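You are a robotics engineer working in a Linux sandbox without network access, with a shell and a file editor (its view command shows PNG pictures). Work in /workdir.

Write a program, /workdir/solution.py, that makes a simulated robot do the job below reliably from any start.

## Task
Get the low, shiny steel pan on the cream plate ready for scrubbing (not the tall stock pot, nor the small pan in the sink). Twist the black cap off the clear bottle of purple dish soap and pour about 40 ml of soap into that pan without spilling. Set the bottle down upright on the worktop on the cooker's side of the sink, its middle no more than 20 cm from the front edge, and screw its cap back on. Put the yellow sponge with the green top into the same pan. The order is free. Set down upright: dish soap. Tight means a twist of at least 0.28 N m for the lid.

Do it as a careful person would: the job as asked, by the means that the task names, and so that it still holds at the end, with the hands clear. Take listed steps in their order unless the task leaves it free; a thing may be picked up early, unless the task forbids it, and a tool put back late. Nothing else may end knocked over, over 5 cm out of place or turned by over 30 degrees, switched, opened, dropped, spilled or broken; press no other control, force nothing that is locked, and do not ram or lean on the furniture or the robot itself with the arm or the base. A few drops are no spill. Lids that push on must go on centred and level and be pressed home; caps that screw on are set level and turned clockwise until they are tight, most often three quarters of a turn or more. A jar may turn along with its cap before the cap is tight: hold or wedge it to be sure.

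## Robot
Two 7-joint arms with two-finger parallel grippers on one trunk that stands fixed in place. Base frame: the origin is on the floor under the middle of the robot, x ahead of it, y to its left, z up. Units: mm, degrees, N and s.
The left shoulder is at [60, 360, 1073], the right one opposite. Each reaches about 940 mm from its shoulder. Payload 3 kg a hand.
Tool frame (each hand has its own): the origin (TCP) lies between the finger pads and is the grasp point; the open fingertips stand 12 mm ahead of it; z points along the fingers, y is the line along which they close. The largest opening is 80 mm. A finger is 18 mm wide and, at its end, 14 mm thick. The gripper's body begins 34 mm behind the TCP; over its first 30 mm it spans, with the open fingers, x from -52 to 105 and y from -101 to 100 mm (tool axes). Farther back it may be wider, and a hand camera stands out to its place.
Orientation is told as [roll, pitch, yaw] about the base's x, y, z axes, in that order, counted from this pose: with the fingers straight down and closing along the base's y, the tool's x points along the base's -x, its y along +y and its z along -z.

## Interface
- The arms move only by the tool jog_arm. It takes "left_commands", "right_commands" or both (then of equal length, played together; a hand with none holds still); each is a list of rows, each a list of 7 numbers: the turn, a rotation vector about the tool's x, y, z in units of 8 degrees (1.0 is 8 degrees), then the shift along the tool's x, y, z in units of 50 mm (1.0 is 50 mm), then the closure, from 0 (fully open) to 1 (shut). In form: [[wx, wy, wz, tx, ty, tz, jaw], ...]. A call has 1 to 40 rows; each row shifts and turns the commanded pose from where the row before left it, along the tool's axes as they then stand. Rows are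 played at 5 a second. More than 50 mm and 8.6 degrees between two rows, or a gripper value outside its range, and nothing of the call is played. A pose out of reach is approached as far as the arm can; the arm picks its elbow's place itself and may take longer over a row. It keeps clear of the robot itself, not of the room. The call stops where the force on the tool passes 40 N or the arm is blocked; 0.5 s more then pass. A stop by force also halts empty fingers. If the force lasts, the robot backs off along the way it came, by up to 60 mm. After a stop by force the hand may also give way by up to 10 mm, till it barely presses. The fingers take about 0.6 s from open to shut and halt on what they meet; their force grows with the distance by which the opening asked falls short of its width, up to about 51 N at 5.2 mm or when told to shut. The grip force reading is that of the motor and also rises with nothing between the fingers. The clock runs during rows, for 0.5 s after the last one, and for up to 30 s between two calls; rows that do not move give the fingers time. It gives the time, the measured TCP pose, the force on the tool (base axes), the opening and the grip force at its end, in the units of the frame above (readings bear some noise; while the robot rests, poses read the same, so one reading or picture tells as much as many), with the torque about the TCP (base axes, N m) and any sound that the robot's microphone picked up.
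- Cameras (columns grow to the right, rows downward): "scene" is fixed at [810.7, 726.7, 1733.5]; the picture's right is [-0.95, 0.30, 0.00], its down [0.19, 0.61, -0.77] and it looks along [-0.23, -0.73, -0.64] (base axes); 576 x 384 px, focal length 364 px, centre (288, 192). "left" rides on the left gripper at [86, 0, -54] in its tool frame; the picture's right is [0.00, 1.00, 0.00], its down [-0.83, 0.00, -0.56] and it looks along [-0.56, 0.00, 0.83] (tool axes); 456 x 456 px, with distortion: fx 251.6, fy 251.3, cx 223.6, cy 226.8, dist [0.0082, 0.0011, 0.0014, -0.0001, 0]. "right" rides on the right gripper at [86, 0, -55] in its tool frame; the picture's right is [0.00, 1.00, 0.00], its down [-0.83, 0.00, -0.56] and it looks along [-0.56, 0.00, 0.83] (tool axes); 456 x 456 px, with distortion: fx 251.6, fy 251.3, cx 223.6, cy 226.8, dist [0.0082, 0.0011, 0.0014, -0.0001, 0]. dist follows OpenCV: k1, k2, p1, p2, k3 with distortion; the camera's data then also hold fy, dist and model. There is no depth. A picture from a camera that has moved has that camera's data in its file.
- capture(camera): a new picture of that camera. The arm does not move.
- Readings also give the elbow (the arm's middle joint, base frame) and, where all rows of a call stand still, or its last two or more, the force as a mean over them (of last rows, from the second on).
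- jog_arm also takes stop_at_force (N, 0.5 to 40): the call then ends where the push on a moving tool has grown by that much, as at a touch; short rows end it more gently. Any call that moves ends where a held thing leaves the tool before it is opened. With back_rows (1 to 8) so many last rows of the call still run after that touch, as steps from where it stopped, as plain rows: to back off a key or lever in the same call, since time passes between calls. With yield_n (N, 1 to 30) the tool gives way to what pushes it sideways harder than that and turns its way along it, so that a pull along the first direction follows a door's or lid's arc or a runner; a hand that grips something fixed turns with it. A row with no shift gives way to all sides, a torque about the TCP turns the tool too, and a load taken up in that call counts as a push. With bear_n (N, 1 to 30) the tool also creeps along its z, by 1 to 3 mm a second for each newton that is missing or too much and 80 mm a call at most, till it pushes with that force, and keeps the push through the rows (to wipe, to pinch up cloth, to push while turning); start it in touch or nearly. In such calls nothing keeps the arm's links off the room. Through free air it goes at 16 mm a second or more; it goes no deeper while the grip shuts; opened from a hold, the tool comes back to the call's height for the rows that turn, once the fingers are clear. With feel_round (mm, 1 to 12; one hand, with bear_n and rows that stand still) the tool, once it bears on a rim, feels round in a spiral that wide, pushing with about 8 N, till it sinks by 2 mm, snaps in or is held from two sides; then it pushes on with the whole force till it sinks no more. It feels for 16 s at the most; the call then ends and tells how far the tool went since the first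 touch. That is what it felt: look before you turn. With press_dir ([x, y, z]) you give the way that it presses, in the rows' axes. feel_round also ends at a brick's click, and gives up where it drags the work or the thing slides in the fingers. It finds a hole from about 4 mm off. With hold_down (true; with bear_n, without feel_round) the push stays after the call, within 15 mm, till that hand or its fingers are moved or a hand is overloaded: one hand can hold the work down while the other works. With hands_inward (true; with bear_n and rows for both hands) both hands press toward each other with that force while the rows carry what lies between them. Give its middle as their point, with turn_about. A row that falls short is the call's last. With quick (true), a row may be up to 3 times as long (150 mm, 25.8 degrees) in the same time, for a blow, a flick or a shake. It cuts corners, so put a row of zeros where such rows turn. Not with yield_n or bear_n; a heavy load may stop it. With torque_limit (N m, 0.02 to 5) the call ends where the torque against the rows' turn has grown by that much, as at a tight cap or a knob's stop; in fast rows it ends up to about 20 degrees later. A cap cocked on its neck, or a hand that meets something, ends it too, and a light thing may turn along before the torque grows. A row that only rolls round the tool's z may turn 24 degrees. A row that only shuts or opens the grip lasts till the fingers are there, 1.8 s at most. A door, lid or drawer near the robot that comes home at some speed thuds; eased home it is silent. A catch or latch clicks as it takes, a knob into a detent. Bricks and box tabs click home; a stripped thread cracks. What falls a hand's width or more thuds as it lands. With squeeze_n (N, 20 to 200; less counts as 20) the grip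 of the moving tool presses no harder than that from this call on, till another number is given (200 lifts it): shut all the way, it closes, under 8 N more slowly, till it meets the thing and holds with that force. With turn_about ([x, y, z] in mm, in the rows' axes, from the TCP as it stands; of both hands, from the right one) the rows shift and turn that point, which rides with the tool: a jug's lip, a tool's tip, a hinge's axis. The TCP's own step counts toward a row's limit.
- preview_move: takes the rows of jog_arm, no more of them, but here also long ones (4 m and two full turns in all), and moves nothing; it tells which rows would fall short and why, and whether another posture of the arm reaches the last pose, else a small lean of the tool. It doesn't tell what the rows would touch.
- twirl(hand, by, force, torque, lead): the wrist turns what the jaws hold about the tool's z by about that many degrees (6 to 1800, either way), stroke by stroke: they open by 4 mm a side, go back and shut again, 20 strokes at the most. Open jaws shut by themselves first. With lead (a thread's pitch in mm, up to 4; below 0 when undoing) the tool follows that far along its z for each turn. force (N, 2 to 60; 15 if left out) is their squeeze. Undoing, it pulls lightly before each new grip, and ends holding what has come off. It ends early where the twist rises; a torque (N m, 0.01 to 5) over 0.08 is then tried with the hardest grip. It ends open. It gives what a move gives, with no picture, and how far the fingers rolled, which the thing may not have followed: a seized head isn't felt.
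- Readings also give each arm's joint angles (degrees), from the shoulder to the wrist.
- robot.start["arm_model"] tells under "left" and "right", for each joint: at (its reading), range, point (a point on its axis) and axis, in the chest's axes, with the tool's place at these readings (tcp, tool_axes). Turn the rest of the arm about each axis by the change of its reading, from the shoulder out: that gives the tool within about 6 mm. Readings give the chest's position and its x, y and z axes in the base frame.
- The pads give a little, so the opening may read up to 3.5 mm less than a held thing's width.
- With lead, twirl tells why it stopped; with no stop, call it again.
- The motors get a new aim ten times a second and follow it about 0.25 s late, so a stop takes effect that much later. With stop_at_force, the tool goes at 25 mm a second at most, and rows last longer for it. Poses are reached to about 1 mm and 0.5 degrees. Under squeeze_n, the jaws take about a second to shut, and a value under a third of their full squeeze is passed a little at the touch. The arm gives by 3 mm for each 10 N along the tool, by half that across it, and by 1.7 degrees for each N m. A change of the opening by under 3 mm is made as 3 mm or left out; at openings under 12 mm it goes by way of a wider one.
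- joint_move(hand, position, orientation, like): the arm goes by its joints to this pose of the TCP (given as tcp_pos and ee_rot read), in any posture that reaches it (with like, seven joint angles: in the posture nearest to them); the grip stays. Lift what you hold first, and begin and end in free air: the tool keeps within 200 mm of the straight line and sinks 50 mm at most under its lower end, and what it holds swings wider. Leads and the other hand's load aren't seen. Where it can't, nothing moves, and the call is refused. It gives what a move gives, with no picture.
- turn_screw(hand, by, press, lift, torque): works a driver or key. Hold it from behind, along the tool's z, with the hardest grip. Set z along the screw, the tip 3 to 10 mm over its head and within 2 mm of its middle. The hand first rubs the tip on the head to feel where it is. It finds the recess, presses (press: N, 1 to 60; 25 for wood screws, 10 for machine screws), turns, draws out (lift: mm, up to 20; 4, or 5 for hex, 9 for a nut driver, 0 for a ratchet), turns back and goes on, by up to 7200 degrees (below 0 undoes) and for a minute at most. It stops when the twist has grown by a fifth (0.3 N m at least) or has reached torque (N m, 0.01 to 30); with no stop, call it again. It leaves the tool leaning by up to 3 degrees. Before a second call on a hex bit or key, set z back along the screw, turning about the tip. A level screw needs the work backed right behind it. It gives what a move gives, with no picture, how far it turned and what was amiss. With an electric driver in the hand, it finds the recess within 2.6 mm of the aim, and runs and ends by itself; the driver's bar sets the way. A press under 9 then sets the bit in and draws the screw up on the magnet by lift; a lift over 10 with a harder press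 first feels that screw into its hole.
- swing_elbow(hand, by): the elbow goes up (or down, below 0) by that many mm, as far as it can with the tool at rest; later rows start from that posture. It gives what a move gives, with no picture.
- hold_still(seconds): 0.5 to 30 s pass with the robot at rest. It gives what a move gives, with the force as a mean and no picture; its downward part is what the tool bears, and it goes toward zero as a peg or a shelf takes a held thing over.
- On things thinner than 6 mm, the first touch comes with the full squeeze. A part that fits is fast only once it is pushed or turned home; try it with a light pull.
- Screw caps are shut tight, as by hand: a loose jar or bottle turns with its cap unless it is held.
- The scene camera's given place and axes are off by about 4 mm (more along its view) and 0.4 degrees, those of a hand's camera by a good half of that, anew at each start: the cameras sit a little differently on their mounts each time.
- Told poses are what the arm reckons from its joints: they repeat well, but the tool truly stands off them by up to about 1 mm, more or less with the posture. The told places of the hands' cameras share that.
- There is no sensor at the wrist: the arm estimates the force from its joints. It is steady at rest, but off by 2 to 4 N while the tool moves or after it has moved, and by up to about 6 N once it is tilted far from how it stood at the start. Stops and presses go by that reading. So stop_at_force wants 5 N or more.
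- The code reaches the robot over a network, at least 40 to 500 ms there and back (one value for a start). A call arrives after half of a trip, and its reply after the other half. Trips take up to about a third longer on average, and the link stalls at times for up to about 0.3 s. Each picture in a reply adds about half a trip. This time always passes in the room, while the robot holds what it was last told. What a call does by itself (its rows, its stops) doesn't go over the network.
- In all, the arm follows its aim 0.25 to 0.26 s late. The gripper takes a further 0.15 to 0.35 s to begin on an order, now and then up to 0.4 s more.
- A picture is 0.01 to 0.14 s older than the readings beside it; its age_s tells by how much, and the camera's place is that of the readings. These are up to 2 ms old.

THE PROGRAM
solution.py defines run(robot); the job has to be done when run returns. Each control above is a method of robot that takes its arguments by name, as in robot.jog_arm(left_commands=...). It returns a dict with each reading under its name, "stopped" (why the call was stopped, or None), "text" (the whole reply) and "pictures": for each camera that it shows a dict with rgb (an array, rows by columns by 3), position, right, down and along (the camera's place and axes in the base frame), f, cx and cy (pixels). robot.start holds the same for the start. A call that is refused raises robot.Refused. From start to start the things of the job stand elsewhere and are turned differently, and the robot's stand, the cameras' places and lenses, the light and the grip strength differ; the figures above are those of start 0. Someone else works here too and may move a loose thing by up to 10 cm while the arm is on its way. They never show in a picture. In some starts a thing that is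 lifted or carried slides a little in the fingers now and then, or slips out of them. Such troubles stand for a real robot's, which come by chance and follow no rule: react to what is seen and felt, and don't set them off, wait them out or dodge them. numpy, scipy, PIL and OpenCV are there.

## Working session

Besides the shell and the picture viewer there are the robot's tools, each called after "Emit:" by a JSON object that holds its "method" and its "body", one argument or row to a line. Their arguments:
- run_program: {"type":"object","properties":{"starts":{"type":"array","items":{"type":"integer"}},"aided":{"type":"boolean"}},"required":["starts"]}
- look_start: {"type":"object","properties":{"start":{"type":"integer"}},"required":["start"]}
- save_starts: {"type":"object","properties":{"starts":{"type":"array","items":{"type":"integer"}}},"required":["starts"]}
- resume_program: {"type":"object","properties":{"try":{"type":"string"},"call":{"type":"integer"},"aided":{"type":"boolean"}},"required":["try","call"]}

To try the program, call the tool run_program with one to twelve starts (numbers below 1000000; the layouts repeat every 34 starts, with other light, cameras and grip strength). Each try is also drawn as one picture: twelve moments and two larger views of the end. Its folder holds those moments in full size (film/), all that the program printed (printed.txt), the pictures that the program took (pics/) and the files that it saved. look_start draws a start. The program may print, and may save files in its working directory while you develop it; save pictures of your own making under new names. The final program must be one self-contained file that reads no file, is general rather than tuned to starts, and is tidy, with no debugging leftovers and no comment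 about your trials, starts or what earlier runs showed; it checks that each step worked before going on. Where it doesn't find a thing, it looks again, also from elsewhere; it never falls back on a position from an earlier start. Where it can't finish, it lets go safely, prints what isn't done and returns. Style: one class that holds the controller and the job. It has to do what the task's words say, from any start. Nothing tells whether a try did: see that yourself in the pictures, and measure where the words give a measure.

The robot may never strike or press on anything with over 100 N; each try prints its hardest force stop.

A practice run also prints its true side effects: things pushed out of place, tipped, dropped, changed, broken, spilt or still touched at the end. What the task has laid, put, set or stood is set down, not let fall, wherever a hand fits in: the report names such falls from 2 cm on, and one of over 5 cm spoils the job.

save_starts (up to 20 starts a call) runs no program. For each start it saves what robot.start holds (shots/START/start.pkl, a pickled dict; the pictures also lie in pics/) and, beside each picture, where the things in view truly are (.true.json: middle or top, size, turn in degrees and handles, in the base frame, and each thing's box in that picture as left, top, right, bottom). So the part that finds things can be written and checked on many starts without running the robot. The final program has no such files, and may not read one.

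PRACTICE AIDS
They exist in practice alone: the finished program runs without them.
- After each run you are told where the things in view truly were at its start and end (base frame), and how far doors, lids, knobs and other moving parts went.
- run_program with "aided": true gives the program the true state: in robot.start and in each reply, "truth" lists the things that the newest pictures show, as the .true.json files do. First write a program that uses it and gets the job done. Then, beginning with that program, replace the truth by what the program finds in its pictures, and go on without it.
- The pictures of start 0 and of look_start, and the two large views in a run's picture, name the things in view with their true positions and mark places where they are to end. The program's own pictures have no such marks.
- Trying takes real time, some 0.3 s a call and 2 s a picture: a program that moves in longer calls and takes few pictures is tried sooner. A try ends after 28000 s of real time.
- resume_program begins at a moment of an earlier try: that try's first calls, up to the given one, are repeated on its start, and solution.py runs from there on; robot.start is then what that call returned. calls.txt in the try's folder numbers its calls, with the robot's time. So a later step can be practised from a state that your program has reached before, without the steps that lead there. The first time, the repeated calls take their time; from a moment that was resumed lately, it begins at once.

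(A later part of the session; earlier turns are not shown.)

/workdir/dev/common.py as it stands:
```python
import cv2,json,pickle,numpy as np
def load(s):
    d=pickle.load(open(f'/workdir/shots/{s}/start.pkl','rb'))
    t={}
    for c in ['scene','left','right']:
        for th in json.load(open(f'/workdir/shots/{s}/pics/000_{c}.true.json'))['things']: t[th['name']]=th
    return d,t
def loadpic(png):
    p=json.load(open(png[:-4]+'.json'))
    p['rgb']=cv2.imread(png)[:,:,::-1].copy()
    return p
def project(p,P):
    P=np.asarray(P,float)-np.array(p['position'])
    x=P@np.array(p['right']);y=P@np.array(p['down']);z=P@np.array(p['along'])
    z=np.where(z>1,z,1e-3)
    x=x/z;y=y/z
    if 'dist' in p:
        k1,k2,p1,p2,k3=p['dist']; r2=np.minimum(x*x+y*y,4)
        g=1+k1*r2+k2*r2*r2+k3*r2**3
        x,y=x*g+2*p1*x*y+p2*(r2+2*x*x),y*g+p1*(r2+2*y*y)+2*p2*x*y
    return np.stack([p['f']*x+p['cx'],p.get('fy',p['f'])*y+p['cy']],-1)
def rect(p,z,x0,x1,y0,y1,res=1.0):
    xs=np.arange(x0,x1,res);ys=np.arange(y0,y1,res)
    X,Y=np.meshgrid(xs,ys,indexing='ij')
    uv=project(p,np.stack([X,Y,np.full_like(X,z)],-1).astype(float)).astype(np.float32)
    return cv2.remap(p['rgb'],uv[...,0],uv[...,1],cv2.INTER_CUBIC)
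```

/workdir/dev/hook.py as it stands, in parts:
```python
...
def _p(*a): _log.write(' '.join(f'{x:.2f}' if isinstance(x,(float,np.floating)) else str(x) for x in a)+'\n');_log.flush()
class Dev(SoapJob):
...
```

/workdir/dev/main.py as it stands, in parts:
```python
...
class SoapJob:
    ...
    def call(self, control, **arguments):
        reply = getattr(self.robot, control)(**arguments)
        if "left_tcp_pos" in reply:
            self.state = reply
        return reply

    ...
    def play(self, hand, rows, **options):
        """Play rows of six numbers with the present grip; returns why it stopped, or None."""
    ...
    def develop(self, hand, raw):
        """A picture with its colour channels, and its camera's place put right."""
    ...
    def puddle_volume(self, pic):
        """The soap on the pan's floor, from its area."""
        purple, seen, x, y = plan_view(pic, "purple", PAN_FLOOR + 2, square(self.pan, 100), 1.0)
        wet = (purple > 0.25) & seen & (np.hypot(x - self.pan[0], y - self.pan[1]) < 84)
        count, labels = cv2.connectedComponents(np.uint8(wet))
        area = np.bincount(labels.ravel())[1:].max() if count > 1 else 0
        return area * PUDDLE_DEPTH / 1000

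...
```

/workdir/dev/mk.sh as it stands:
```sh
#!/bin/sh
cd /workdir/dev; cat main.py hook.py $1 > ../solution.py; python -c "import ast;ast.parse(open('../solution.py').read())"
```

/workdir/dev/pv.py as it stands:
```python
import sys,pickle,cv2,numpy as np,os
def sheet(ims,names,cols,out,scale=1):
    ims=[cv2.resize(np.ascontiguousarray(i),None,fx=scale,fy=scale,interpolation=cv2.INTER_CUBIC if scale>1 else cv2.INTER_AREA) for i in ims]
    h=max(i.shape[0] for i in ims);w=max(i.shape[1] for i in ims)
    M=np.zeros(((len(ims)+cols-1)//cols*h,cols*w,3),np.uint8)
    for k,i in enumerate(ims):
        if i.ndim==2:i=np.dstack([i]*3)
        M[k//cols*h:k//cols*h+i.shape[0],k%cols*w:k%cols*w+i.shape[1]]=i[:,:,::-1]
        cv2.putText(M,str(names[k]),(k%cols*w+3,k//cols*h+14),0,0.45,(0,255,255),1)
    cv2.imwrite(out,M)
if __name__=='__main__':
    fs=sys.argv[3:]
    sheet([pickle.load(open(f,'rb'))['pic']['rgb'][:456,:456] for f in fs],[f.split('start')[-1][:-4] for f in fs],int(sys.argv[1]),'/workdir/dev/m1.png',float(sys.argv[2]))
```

```bash
cd /workdir; cut -c1-215 runs/010_start1/log.txt | sed 's/ F=\[[^]]*\]//; s/jog_arm //'
```

```text
       pan 840.00 84.00 0.55
       edges 488.00 0.10 -220.00 0.09
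       sponge [(10.229820098876953, (557.65673828125, 147.95367431640625), 91.97493398189545), (10.4, (560.0, 142.0), 90.0)]
       soap [ 621.01 -128.71   70.22   41.05] 0.62
[1] survey l t=2.4 p=[429.5, 279.6, 1329.4] r=[-0.1, 0.1, 0.0] o=80.1 q=[  5 -28   5 108   2 100  10]  
[2] look_at_cap r t=4.6 p=[620.7, -129.2, 1231.4] r=[0.1, -0.1, 40.1] o=80.1 q=[ 16   9   7  83  -1  88 -17]  
[3] look_at_cap capture right #1
          truth dish soap bottle [622.0, -126.0, 1051.0] 69.00 0
          truth steel pan [845.0, 87.0, 956.0] -90.00 2
          truth sink bench None -90.00 None
          truth sponge [563.0, 147.0, 916.0] None None
          truth lid [622.0, -126.0, 1189.0] 69.00 0
          truth spoon [778.0, -100.0, 904.0] -28.00 0
          truth mug [941.0, -141.0, 953.0] -18.00 0
          truth agate pebble [1055.0, -222.0, 1225.0] -81.00 43
          truth dinner plate [843.0, 84.0, 912.0] -90.00 0
       cap [ 625.51 -128.59 1185.77] 0.67
[4] look_at_cap r t=7.6 p=[626.0, -127.5, 1230.0] r=[0.0, -0.2, -19.7] o=80.1 q=[19 10  4 82 -1 88 42]  
[5] look_at_cap capture right #2
       cap [ 622.9  -130.75 1185.07] 0.50
       mount [ 622.33 -127.39   -1.65   -2.97    3.58] [-0.   -0.   -0.35  0.    0.    0.35]
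       soap [ 617.1  -128.95   69.33   47.66] 0.65
[6] place_bottle r t=9.6 p=[622.1, -127.6, 1231.5] r=[-0.2, 0.0, -20.6] o=80.1 q=[19 10  4 83 -1 88 43]  
[7] place_bottle r t=11.9 p=[622.4, -127.7, 1189.5] r=[-0.2, 0.0, -20.5] o=80.1 q=[19  9  4 90 -1 82 43]  
[8] place_bottle r t=13.1 p=[622.4, -127.3, 1189.1] r=[0.1, 0.2, -20.5] o=33.0 q=[19  9  4 90  0 81 43]  
[9] place_bottle r t=14.9 p=[583.4, -134.8, 1203.6] r=[-0.1, 0.1, 14.6] o=33.0 q=[18  1  5 97  0 82  9]  
[10] place_bottle r t=16.2 p=[582.1, -135.1, 1189.0] r=[-0.1, 0.1, 15.0] o=33.0 q=[ 18   1   5 100   0  79   8]  
[11] place_bottle r t=17.6 p=[582.4, -135.1, 1189.0] r=[-0.1, 0.0, 15.0] o=80.1 q=[ 18   1   5 100   0  79   8]  
[12] place_bottle r t=18.6 p=[581.9, -135.3, 1230.5] r=[-0.1, 0.1, 15.0] o=80.1 q=[18  2  6 93  0 85  8]  
[13] look_at_cap r t=19.4 p=[582.8, -135.2, 1231.4] r=[-0.1, 0.1, 15.0] o=80.1 q=[18  2  6 93  0 86  8]  
[14] look_at_cap capture right #3
          truth dish soap bottle [582.0, -135.0, 1051.0] 105.00 0
          truth lid [582.0, -135.0, 1189.0] 105.00 0
       cap [ 581.6  -136.59 1190.29] 0.66
       soap [ 576.81 -137.23  105.86   51.76] 0.65
[15] hold_bottle joint_move l t=24.7 p=[550.1, -18.9, 1127.8] r=[-4.3, -90.0, -70.8] o=80.1 q=[  20    1    7  131  120   60 -140]  
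[16] hold_bottle l t=26.1 p=[557.5, -48.2, 1058.8] r=[17.4, -90.0, -92.6] o=80.1 q=[  21   11    8  128  125   62 -148]  
[17] hold_bottle capture right #4
       cap [ 581.62 -136.77 1190.32] 0.65
[18] hold_bottle l t=27.9 p=[571.5, -95.4, 1047.5] r=[16.6, -90.0, -91.4] o=80.1 q=[  24   18   10  120  128   58 -150]  
[19] clasp l t=29.5 p=[577.1, -119.9, 1047.8] r=[13.4, -90.0, -88.2] o=80.1 q=[  25   20   10  116  129   55 -150]  
[20] clasp l t=31.3 p=[577.5, -119.6, 1047.7] r=[-11.5, -90.0, -63.1] o=59.1 q=[  25   20   10  116  130   55 -150]  
[21] look_at_cap r t=32.1 p=[581.9, -136.4, 1231.3] r=[0.3, -0.3, 15.0] o=80.1 q=[18  1  5 94  0 85  8]  
[22] look_at_cap capture right #5
          truth dish soap bottle [582.0, -135.0, 1052.0] 105.00 0
          truth lid [582.0, -135.0, 1190.0] 105.00 0
          truth brown jar [835.0, -310.0, 815.0] -90.00 0
       cap [ 581.26 -136.56 1189.76] 0.62
[23] unscrew r t=33.9 p=[581.8, -136.3, 1231.1] r=[0.2, -0.2, 15.0] o=56.0 q=[18  1  5 94  0 85  8]  
[24] unscrew r t=36.1 p=[580.9, -136.6, 1190.6] r=[0.2, -0.2, 15.0] o=56.0 q=[ 18   0   5 100   0  79   8]  
[25] unscrew twirl r t=67.9 p=[581.3, -135.4, 1199.8] r=[-0.2, 0.0, -154.6] o=33.0 q=[  15    1    9   98    0   81 -182] !! it has come off its thread and is still held 
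       ['fingers rolled: -371.0', 'strokes: 4']
          truth dish soap bottle [581.0, -135.0, 1052.0] 105.00 0
          truth lid [581.0, -135.0, 1198.0] 117.00 0
[26] unscrew r t=69.5 p=[580.9, -135.4, 1236.0] r=[-0.2, 0.0, -154.6] o=33.0 q=[  15    2    9   92    0   86 -182]  
[27] over_neck r t=75.3 p=[581.1, -135.5, 1235.7] r=[-0.2, -0.2, 15.8] o=33.0 q=[16  1  8 93  0 86  8]  
[28] over_neck capture right #6
          truth lid [581.0, -135.0, 1234.0] -73.00 0
       collar [ 577.46 -137.94] 0.72
[29] measure_level r t=79.8 p=[554.3, -286.6, 1017.9] r=[0.4, -45.0, 74.2] o=33.0 q=[  13   -6  -16  139   58   52 -116]  
[30] measure_level capture right #7
          truth dish soap bottle [582.0, -135.0, 1052.0] 105.00 0
          truth lid [555.0, -286.0, 1017.0] -14.00 45
          truth glass [547.0, -676.0, 944.0] -90.00 0
          truth cup [865.0, -400.0, 780.0] -90.00 0
          truth cold tap [963.0, -400.0, 1052.0] None None
          truth milk pan [810.0, -553.0, 795.0] -165.00 0
       level [-1.04 -1.76 43.48] 0.54
[31] measure_level r t=83.3 p=[602.9, -294.4, 1239.3] r=[-0.3, -0.1, 29.9] o=33.0 q=[  7  -2   0  97   0  86 -23]  
[32] pour l t=84.7 p=[576.1, -120.0, 1092.3] r=[89.1, -90.0, -164.2] o=59.1 q=[  25   16   11  116  128   53 -146]  
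[33] pour l t=87.5 p=[676.6, 58.2, 1092.4] r=[120.8, -90.0, 164.2] o=59.1 q=[  12   18    1  114  109   69 -136]  
[34] pour r t=93.2 p=[807.3, -86.5, 1119.5] r=[35.2, 45.4, -69.9] o=33.0 q=[11 30  5 83 60 44 63]  
[35] pour capture right #8
          truth dish soap bottle [681.0, 43.0, 1096.0] 105.00 0
          truth lid [808.0, -86.0, 1119.0] 175.00 55
          truth dinner plate [845.0, 352.0, 912.0] -90.00 0
          truth tap spout [935.0, -507.0, 1141.0] None None
          truth stock pot [860.0, 378.0, 1047.0] -46.00 0
          truth sink window lock [1106.0, -229.0, 1295.0] None None
       pan 846.00 88.00 0.30
[36] pour l t=97.0 p=[676.1, 58.0, 1074.9] r=[-90.2, 2.2, 15.0] o=59.1 q=[  8  20   6 114 109  69 -45]  
[37] pour l t=99.5 p=[676.0, 58.0, 1074.8] r=[-90.2, 5.6, 15.0] o=59.1 q=[  8  20   6 114 109  69 -42]  
[39] pour capture right #9
          truth dish soap bottle [684.0, 44.0, 1075.0] 105.00 95
          truth lid [808.0, -86.0, 1118.0] 175.00 55
       pour 100.60 95.53 5.60 2.70 2.45
[40] pour l t=101.5 p=[676.0, 58.1, 1074.7] r=[-90.2, 5.6, 15.0] o=59.1 q=[  8  20   6 114 109  69 -42]  
[42] pour capture right #10
       pour 102.60 95.78 5.60 10.10 3.73
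[43] pour l t=103.6 p=[676.0, 58.1, 1074.7] r=[-90.2, 5.6, 15.0] o=59.1 q=[  8  20   6 114 109  69 -42]  
[45] pour capture right #11
       pour 104.70 95.93 5.60 10.10 0.00
[46] pour l t=105.6 p=[676.1, 58.1, 1075.3] r=[-90.1, 6.1, 15.0] o=59.1 q=[  8  20   6 114 109  69 -42]  
[48] pour capture right #12
          truth dish soap bottle [684.0, 44.0, 1075.0] 105.00 96
       pour 106.70 96.18 6.10 15.00 2.44
[49] pour l t=107.6 p=[676.0, 58.1, 1075.2] r=[-90.1, 6.1, 15.0] o=59.1 q=[  8  20   6 114 109  69 -42]  
[51] pour capture right #13
          truth lid [808.0, -86.0, 1119.0] 175.00 55
       pour 108.70 96.33 6.10 28.80 6.89
[53] pour capture right #14
       pour 109.90 96.33 6.10 32.80 3.35
[55] pour capture right #15
          truth lid [808.0, -86.0, 1118.0] 175.00 55
       pour 111.20 96.33 6.10 32.90 0.06
[56] pour l t=112.1 p=[676.0, 58.1, 1075.2] r=[-90.1, 6.1, 15.0] o=59.1 q=[  8  20   6 114 109  69 -42]  
[58] pour capture right #16
          truth lid [808.0, -86.0, 1119.0] 175.00 55
       pour 113.20 96.43 6.10 33.10 0.08
[59] pour l t=114.1 p=[676.1, 58.1, 1074.8] r=[-90.1, 6.6, 15.0] o=59.1 q=[  8  20   6 114 109  69 -41]  
[61] pour capture right #17
       pour 115.20 96.53 6.60 35.20 1.09
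[62] pour l t=116.1 p=[676.1, 58.1, 1074.8] r=[-90.1, 6.6, 15.0] o=59.1 q=[  8  20   6 114 109  69 -41]  
[64] pour capture right #18
       pour 117.20 96.63 6.60 43.70 4.24
[65] pour l t=118.5 p=[676.1, 57.8, 1077.7] r=[-89.9, -9.9, 15.0] o=59.1 q=[  8  19   5 114 109  68 -57]  
[67] pour l t=124.1 p=[676.3, 57.7, 1091.8] r=[-92.2, -89.8, 17.3] o=59.1 q=[  10   18    3  114  109   69 -135]  
[68] pour capture right #19
          truth dish soap bottle [681.0, 42.0, 1096.0] 105.00 0
[69] pour r t=129.8 p=[602.5, -293.0, 1238.9] r=[0.0, 0.0, 29.7] o=33.0 q=[  6  -2   1  96   0  86 -23]  
[70] pour l t=132.6 p=[576.8, -120.1, 1093.1] r=[-152.6, -89.6, 77.7] o=59.1 q=[  23   16   13  116  128   52 -146]  
[71] pour l t=133.8 p=[577.0, -120.3, 1057.8] r=[-52.8, -89.8, -22.1] o=59.1 q=[  23   19   13  116  129   54 -149]  
[72] pour l t=135.2 p=[577.3, -120.6, 1047.9] r=[55.0, -89.7, -129.9] o=59.1 q=[  23   20   13  116  129   55 -151]  
[73] dose l t=136.3 p=[577.0, -120.2, 1047.2] r=[54.0, -89.7, -128.9] o=72.0 q=[  23   20   13  116  129   55 -151]  
[74] sight_neck r t=137.9 p=[580.8, -136.4, 1235.7] r=[-0.2, 0.1, 15.5] o=33.0 q=[14  2  9 92  0 86  8]  
[75] sight_neck capture right #20
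          truth dish soap bottle [582.0, -135.0, 1052.0] 105.00 0
          truth lid [581.0, -136.0, 1234.0] -73.00 0
          truth dinner plate [843.0, 84.0, 912.0] -90.00 0
       collar [ 577.98 -136.99] 0.62
[76] measure_level r t=142.4 p=[555.3, -285.8, 1017.6] r=[-0.1, -45.3, 74.5] o=33.0 q=[  12   -5  -14  139   59   52 -117]  
[77] measure_level capture right #21
          truth lid [556.0, -285.0, 1017.0] -14.00 45
       level [-0.89 -2.02 33.46] 0.54
[78] measure_level r t=146.1 p=[604.4, -294.7, 1239.3] r=[-0.1, 0.0, 30.0] o=33.0 q=[  6  -2   1  96   0  86 -23]  
[79] clasp l t=146.9 p=[577.6, -119.0, 1047.7] r=[-132.6, -89.9, 57.4] o=72.0 q=[  23   20   13  116  128   56 -150]  
[80] clasp l t=148.7 p=[577.2, -119.0, 1047.7] r=[-128.7, -89.8, 53.5] o=59.1 q=[  23   20   13  116  129   56 -150]  
       POURED 45.33 43.23
[81] sight_neck r t=150.2 p=[581.3, -134.9, 1235.0] r=[0.1, 0.4, 15.4] o=33.0 q=[14  2  9 92  0 86  8]  
[82] sight_neck capture right #22
          truth dish soap bottle [581.0, -135.0, 1052.0] 105.00 0
          truth lid [581.0, -134.0, 1234.0] -73.00 0
       collar [ 577.54 -136.68] 0.71
       held cap [ 3.26 -0.68 -1.68  1.28] 0.72
[83] screw_on r t=151.6 p=[584.1, -135.0, 1227.8] r=[0.2, -0.2, 14.9] o=33.0 q=[14  2  9 93  0 85  8]  
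[84] screw_on r t=155.2 p=[584.1, -134.3, 1190.4] r=[-0.3, -0.3, 14.9] o=33.0 q=[ 14   1   9 100  -1  79   9]  
       proud 3.08
[85] screw_on twirl r t=160.7 p=[583.2, -134.3, 1192.1] r=[0.0, -0.3, -63.0] o=33.0 q=[15  1  9 99  0 80 87] !! the force on the tool passed its limit at 40 N (the readings are from after the  
       ['fingers rolled: 62.0', 'strokes: 2']
          truth dish soap bottle [582.0, -135.0, 1052.0] 105.00 0
          truth lid [583.0, -134.0, 1193.0] -151.00 0
[86] screw_on twirl r t=198.0 p=[582.5, -134.1, 1190.0] r=[-0.6, 0.0, 84.0] o=51.2 q=[ 13   1  11 100   0  79 -60] !! the twist at the wrist rose to the torque asked for 
       ['fingers rolled: 245.0', 'strokes: 4']
          truth dish soap bottle [582.0, -134.0, 1052.0] 105.00 0
          truth lid [583.0, -134.0, 1190.0] -55.00 0
[87] screw_on r t=199.2 p=[582.6, -134.2, 1190.0] r=[-0.6, 0.0, 84.0] o=80.1 q=[ 13   1  11 100   0  79 -60]  
[88] screw_on r t=200.4 p=[582.6, -134.4, 1231.7] r=[-0.5, 0.0, 84.0] o=80.1 q=[ 13   1  11  93   0  85 -60]  
[89] look_at_cap r t=203.0 p=[580.7, -134.9, 1231.1] r=[-0.1, 0.0, 14.9] o=80.1 q=[13  1 10 93  0 85  9]  
[90] look_at_cap capture right #23
       cap [ 582.19 -135.43 1190.72] 0.64
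[91] leave_bottle l t=204.7 p=[577.8, -118.4, 1047.7] r=[-80.8, -89.7, 5.7] o=79.8 q=[  23   20   13  116  128   55 -150]  
[92] leave_bottle l t=207.1 p=[547.1, -1.7, 1167.4] r=[-62.4, -89.6, -12.7] o=79.8 q=[  16   -5    9  132  117   59 -134]  
[93] work r t=209.3 p=[481.2, -305.5, 1328.4] r=[0.0, 0.0, 15.2] o=80.1 q=[  6 -20   1 102   0  98  -8]  
[94] lay_sponge joint_move l t=212.9 p=[557.7, 207.9, 1130.0] r=[0.1, -0.1, -30.0] o=79.8 q=[ 13  -7   4 118   0  69 -13]  
[95] pick_sponge l t=215.7 p=[556.0, 177.5, 992.0] r=[-0.1, 0.0, -87.9] o=79.8 q=[ 16   2   4 128   0  50 -68]  
[96] pick_sponge capture left #24
          truth dish soap bottle [582.0, -135.0, 1051.0] 105.00 0
          truth lid [582.0, -135.0, 1190.0] -55.00 0
          truth dinner plate [845.0, 352.0, 912.0] -90.00 0
       sponge [(21.32, (562.0, 149.0), 90.0)]
[97] pick_sponge l t=216.7 p=[562.9, 179.5, 967.3] r=[-0.1, -0.1, -89.9] o=79.8 q=[ 16   5   4 128   0  46 -70]  
[98] pick_sponge l t=218.9 p=[561.4, 178.9, 926.8] r=[-0.1, -0.1, -89.9] o=79.8 q=[ 23   9  -3 130   1  41 -71]  
[99] pick_sponge l t=222.4 p=[561.6, 179.4, 928.5] r=[0.1, -0.1, -90.3] o=24.9 q=[ 23   9  -3 130   1  41 -71]  
[100] pick_sponge l t=223.6 p=[560.8, 178.9, 966.0] r=[0.2, -0.1, -90.4] o=16.0 q=[ 23   5  -3 129   0  46 -71]  
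[101] pick_sponge capture left #25
          truth sponge [561.0, 143.0, 944.0] None None
[102] lay_sponge l t=229.8 p=[830.1, 88.5, 1085.2] r=[-0.2, 26.9, 160.8] o=3.4 q=[  21   37   -2   72    1   44 -180]  
[103] lay_sponge l t=231.2 p=[828.1, 87.7, 1026.5] r=[-0.2, 26.9, 160.4] o=3.4 q=[  20   39   -1   78    1   37 -180]  
[104] lay_sponge l t=234.8 p=[828.7, 87.8, 982.9] r=[0.3, 27.1, 160.6] o=3.4 q=[  20   42    0   80    0   32 -180]  
[105] lay_sponge capture left #26
          truth sponge [810.0, 104.0, 947.0] None None
[106] lay_sponge l t=236.5 p=[828.7, 87.9, 983.2] r=[0.3, 27.1, 160.6] o=70.6 q=[  20   42    0   80    0   32 -180]  
[107] lay_sponge l t=238.3 p=[828.5, 88.0, 1086.0] r=[0.3, 27.0, 160.6] o=70.6 q=[  20   36   -1   73    1   44 -180]  
[108] lay_sponge capture left #27
          truth sponge [804.0, 93.0, 930.0] None None
[109] lay_sponge l t=240.8 p=[604.1, 166.7, 1206.2] r=[-0.4, 27.2, 160.3] o=70.6 q=[  19  -12    1  121    0   44 -180]  
```

View /workdir/runs/010_start1/film.png

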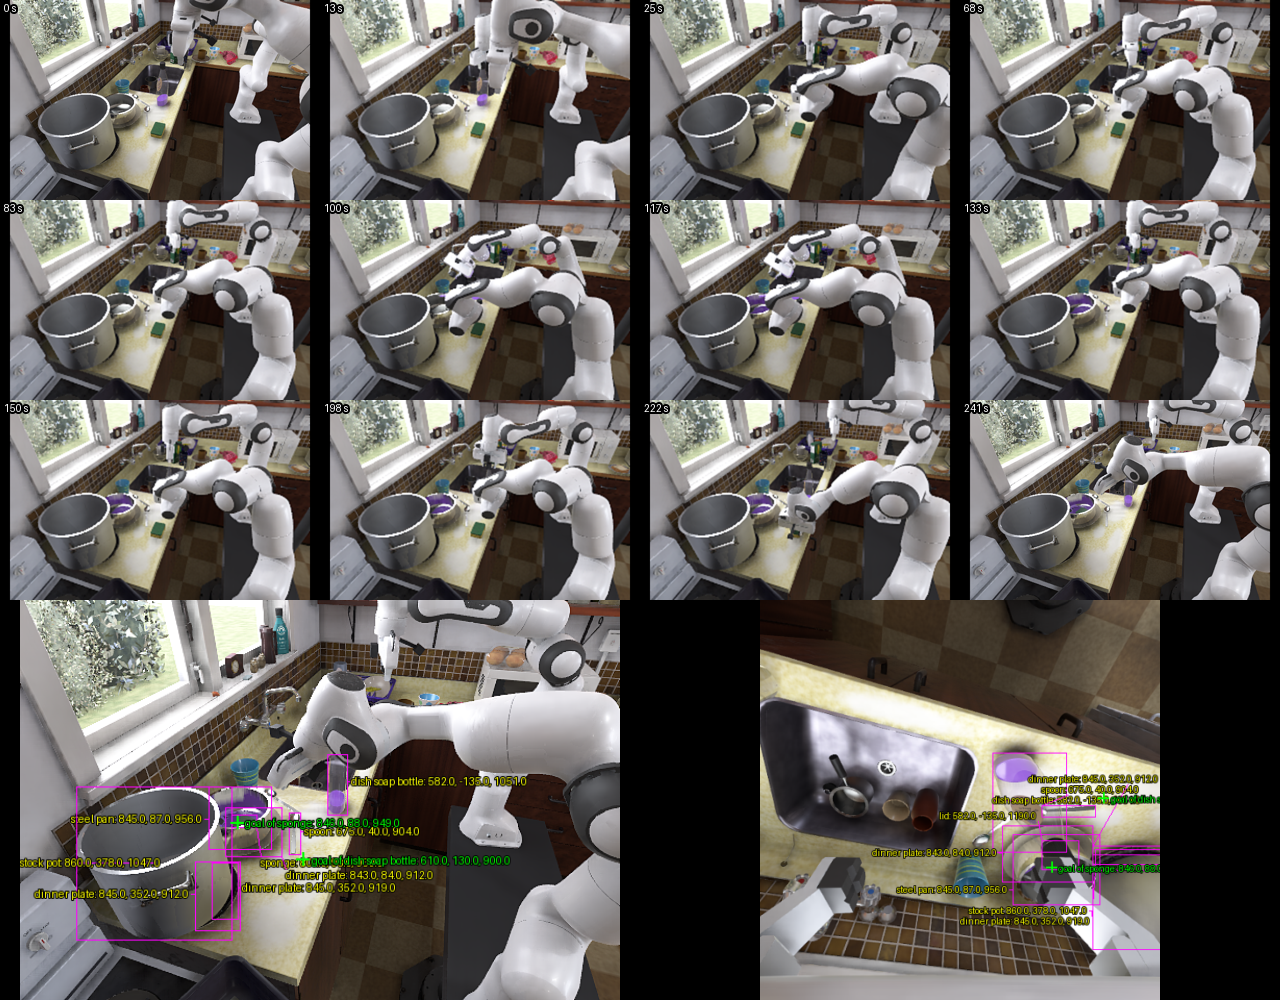

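```bash
cd /workdir/dev; python - <<'E'
from v import *
from common import rect
fs=sorted(glob.glob('../runs/010_start1/c0*.pkl'))
D=[pickle.load(open(f,'rb')) for f in fs]
ims=[D[k-1]['pic']['rgb'] for k in (7,8,13,19,24,25,26,27)];nms=[7,8,13,19,24,25,26,27]
for k in (10,13,18,19):
    im=rect(D[k-1]['pic'],920,845-114,845+114,87-114,87+114,.5).copy();cv2.circle(im,(228,228),168,(0,255,0),1);ims.append(im);nms.append(k)
sheet(ims,nms,4,'m1.png',1)
E
```

```text
(no output)
```

View /workdir/dev/m1.png

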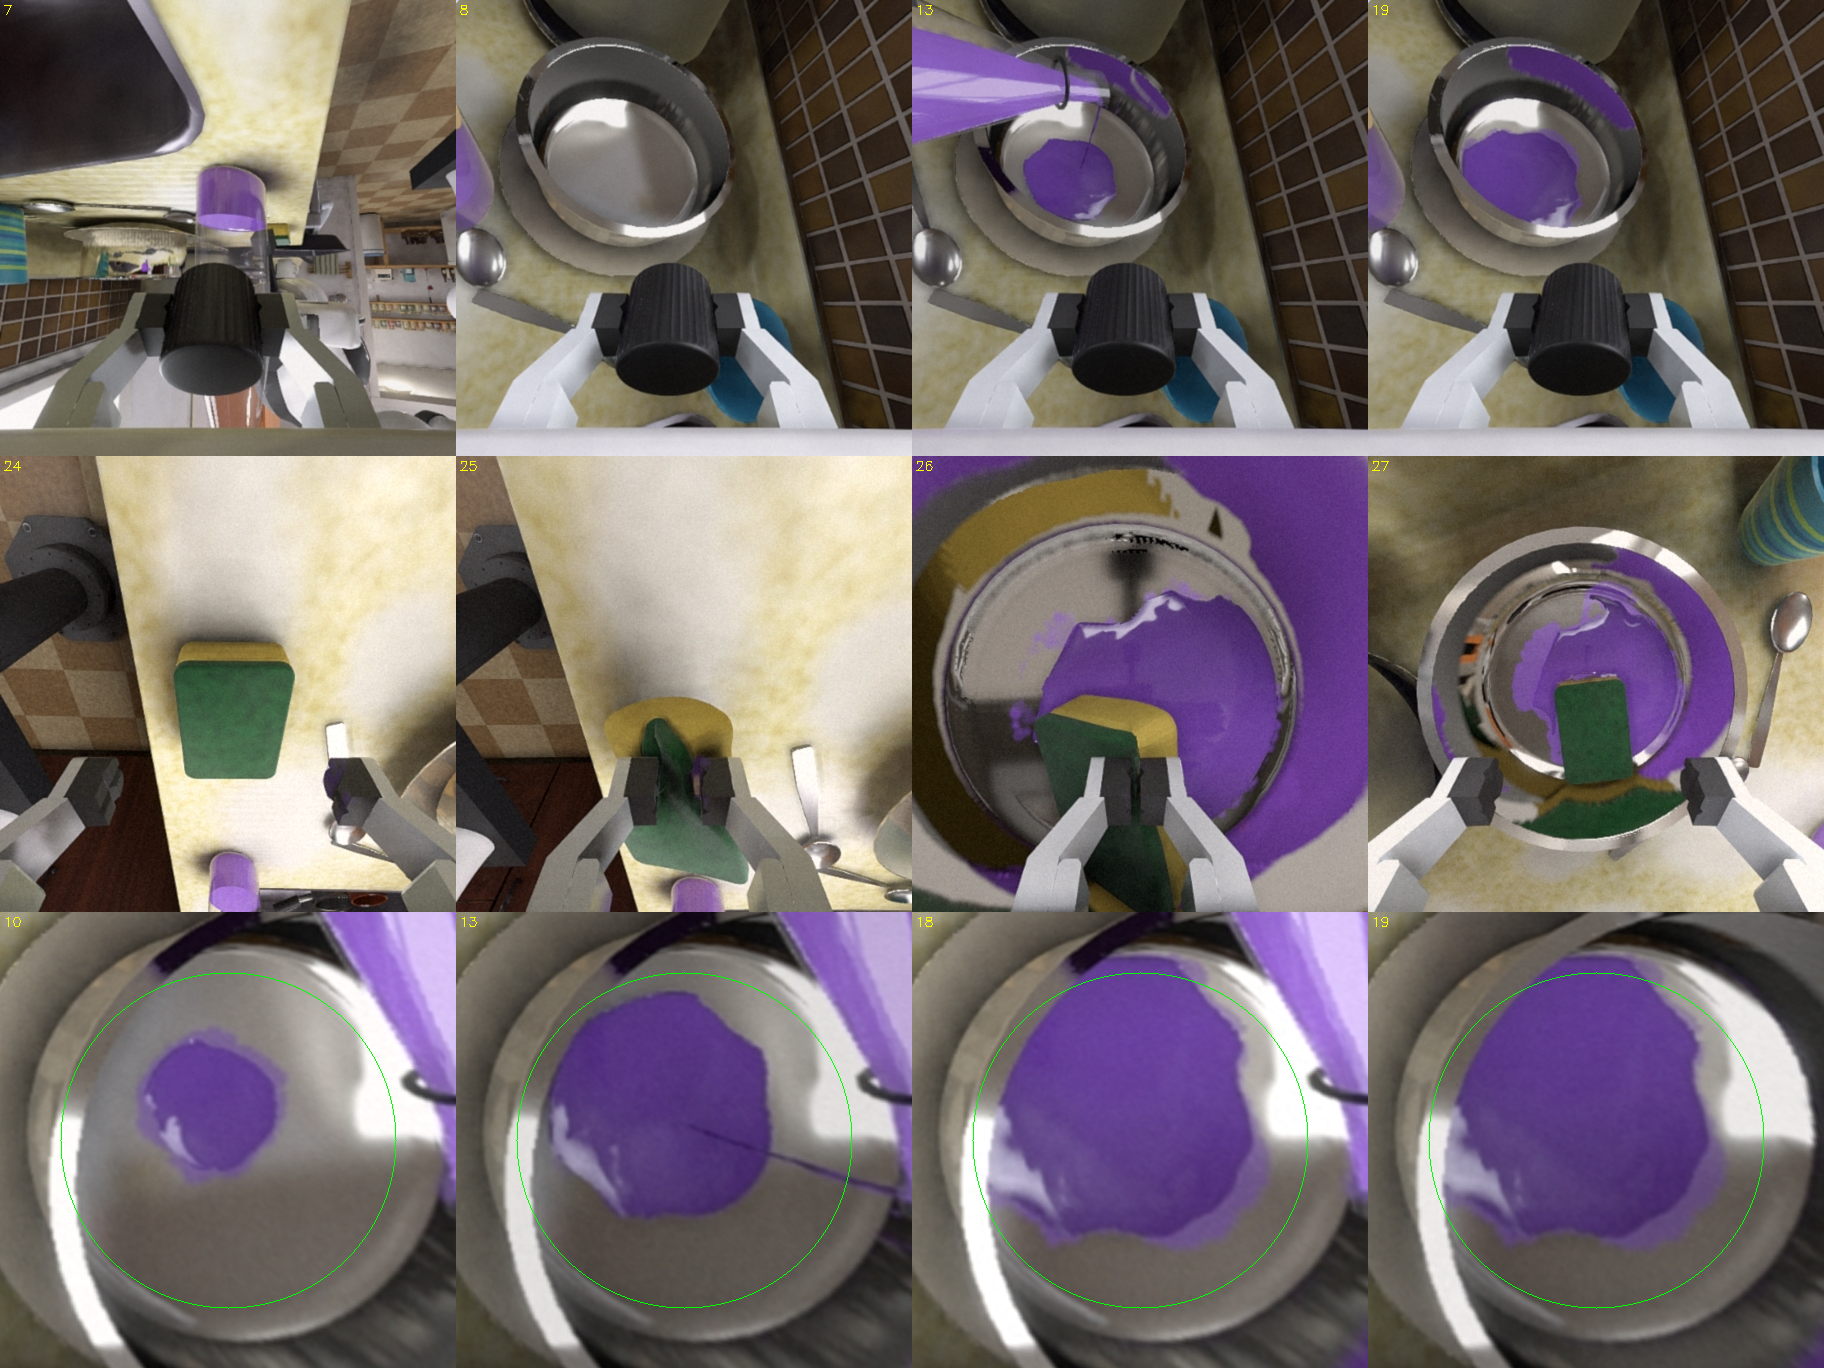

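```bash
cd /workdir/dev; cat > x1.py <<'E'
def run(robot):
    j=Dev(robot);j.pan=np.array([840,84,918.]);j.jaw={'left':1.,'right':1.};j.mount_error['right']=np.array([-1.65,-2.97,3.58])
    def poll(n):
        for i in range(n):
            r=j.call('capture',camera='right');p=r['pictures']['right']
            _p('   V',r['taken'],p.get('age_s'),j.puddle_volume(j.develop('right',p)))
        return r
    r=poll(10);_p(r['text'],list(r['pictures']['right']))
    j.play('left',[[0,0,-.5/8,0,0,0]]);poll(6)
    j.play('left',[[0,0,5/8,0,0,0]]);poll(8)
    j.play('left',[[0,0,-1/8,0,0,0]]*5);poll(8)
    j.play('left',[[0,0,-.5/8,0,0,0]]);poll(6)
    j.play('left',[[0,0,5/8,0,0,0]]);poll(8)
E
./mk.sh x1.py
```

```text
(no output)
```

Emit:
{"method": "resume_program", "body": {
  "try": "010_start1",
  "call": 37
}}

```text
start 1: the program ran to its end; ended at 111 s after 51 calls; force stops 0; side effects: dish soap tipped; dish soap is still touched; dish soap/cap is still touched; picture: runs/011_start1/film.png
truly, at the start (base frame, mm): dish soap bottle middle [622.0, -126.0, 1051.0], turned 69.0 degrees; steel pan middle [845.0, 87.0, 956.0], turned -90.0 degrees; sink bench top [610.0, 130.0, 900.0], turned -90.0 degrees; sponge middle [563.0, 147.0, 916.0]; lid middle [622.0, -126.0, 1189.0], turned 69.0 degrees
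truly, at the end (base frame, mm): dish soap bottle middle [683.0, 43.0, 1076.0], turned 105.0 degrees; steel pan middle [845.0, 87.0, 956.0], turned -90.0 degrees; sink bench top [610.0, 130.0, 900.0], turned -90.0 degrees; sponge middle [563.0, 147.0, 916.0]; lid middle [808.0, -86.0, 1119.0], turned 175.0 degrees; spoon middle [675.0, 40.0, 904.0], turned -70.0 degrees; spoon middle [778.0, -100.0, 904.0], turned -28.0 degrees; mug middle [941.0, -141.0, 953.0], turned -18.0 degrees; dinner plate middle [843.0, 84.0, 912.0], turned -90.0 degrees; agate pebble middle [1055.0, -222.0, 1225.0], turned -81.0 degrees; cold tap middle [963.0, -400.0, 1052.0], turned to 0.0 degrees (shut 0.0, open 90.0); stock pot middle [860.0, 378.0, 1047.0], turned -46.0 degrees; sink window lock middle [1106.0, -229.0, 1295.0], turned to 0.0 degrees (shut 0.0, open 90.0); dinner plate middle [845.0, 352.0, 919.0], turned -90.0 degrees; dinner plate middle [845.0, 352.0, 912.0], turned -90.0 degrees; brown jar middle [835.0, -310.0, 815.0], turned -90.0 degrees
truly, parts that move: cold tap turns from 0 (shut) to 90 (open) degrees: 0 at the start, 0 to 0 on the way, 0 at the end; tap spout turns from -70 (shut) to 70 (open) degrees: 22 at the start, 22 to 22 on the way, 22 at the end; sink window lock turns from 0 (shut) to 90 (open) degrees: 0 at the start, 0 to 0 on the way, 0 at the end
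```

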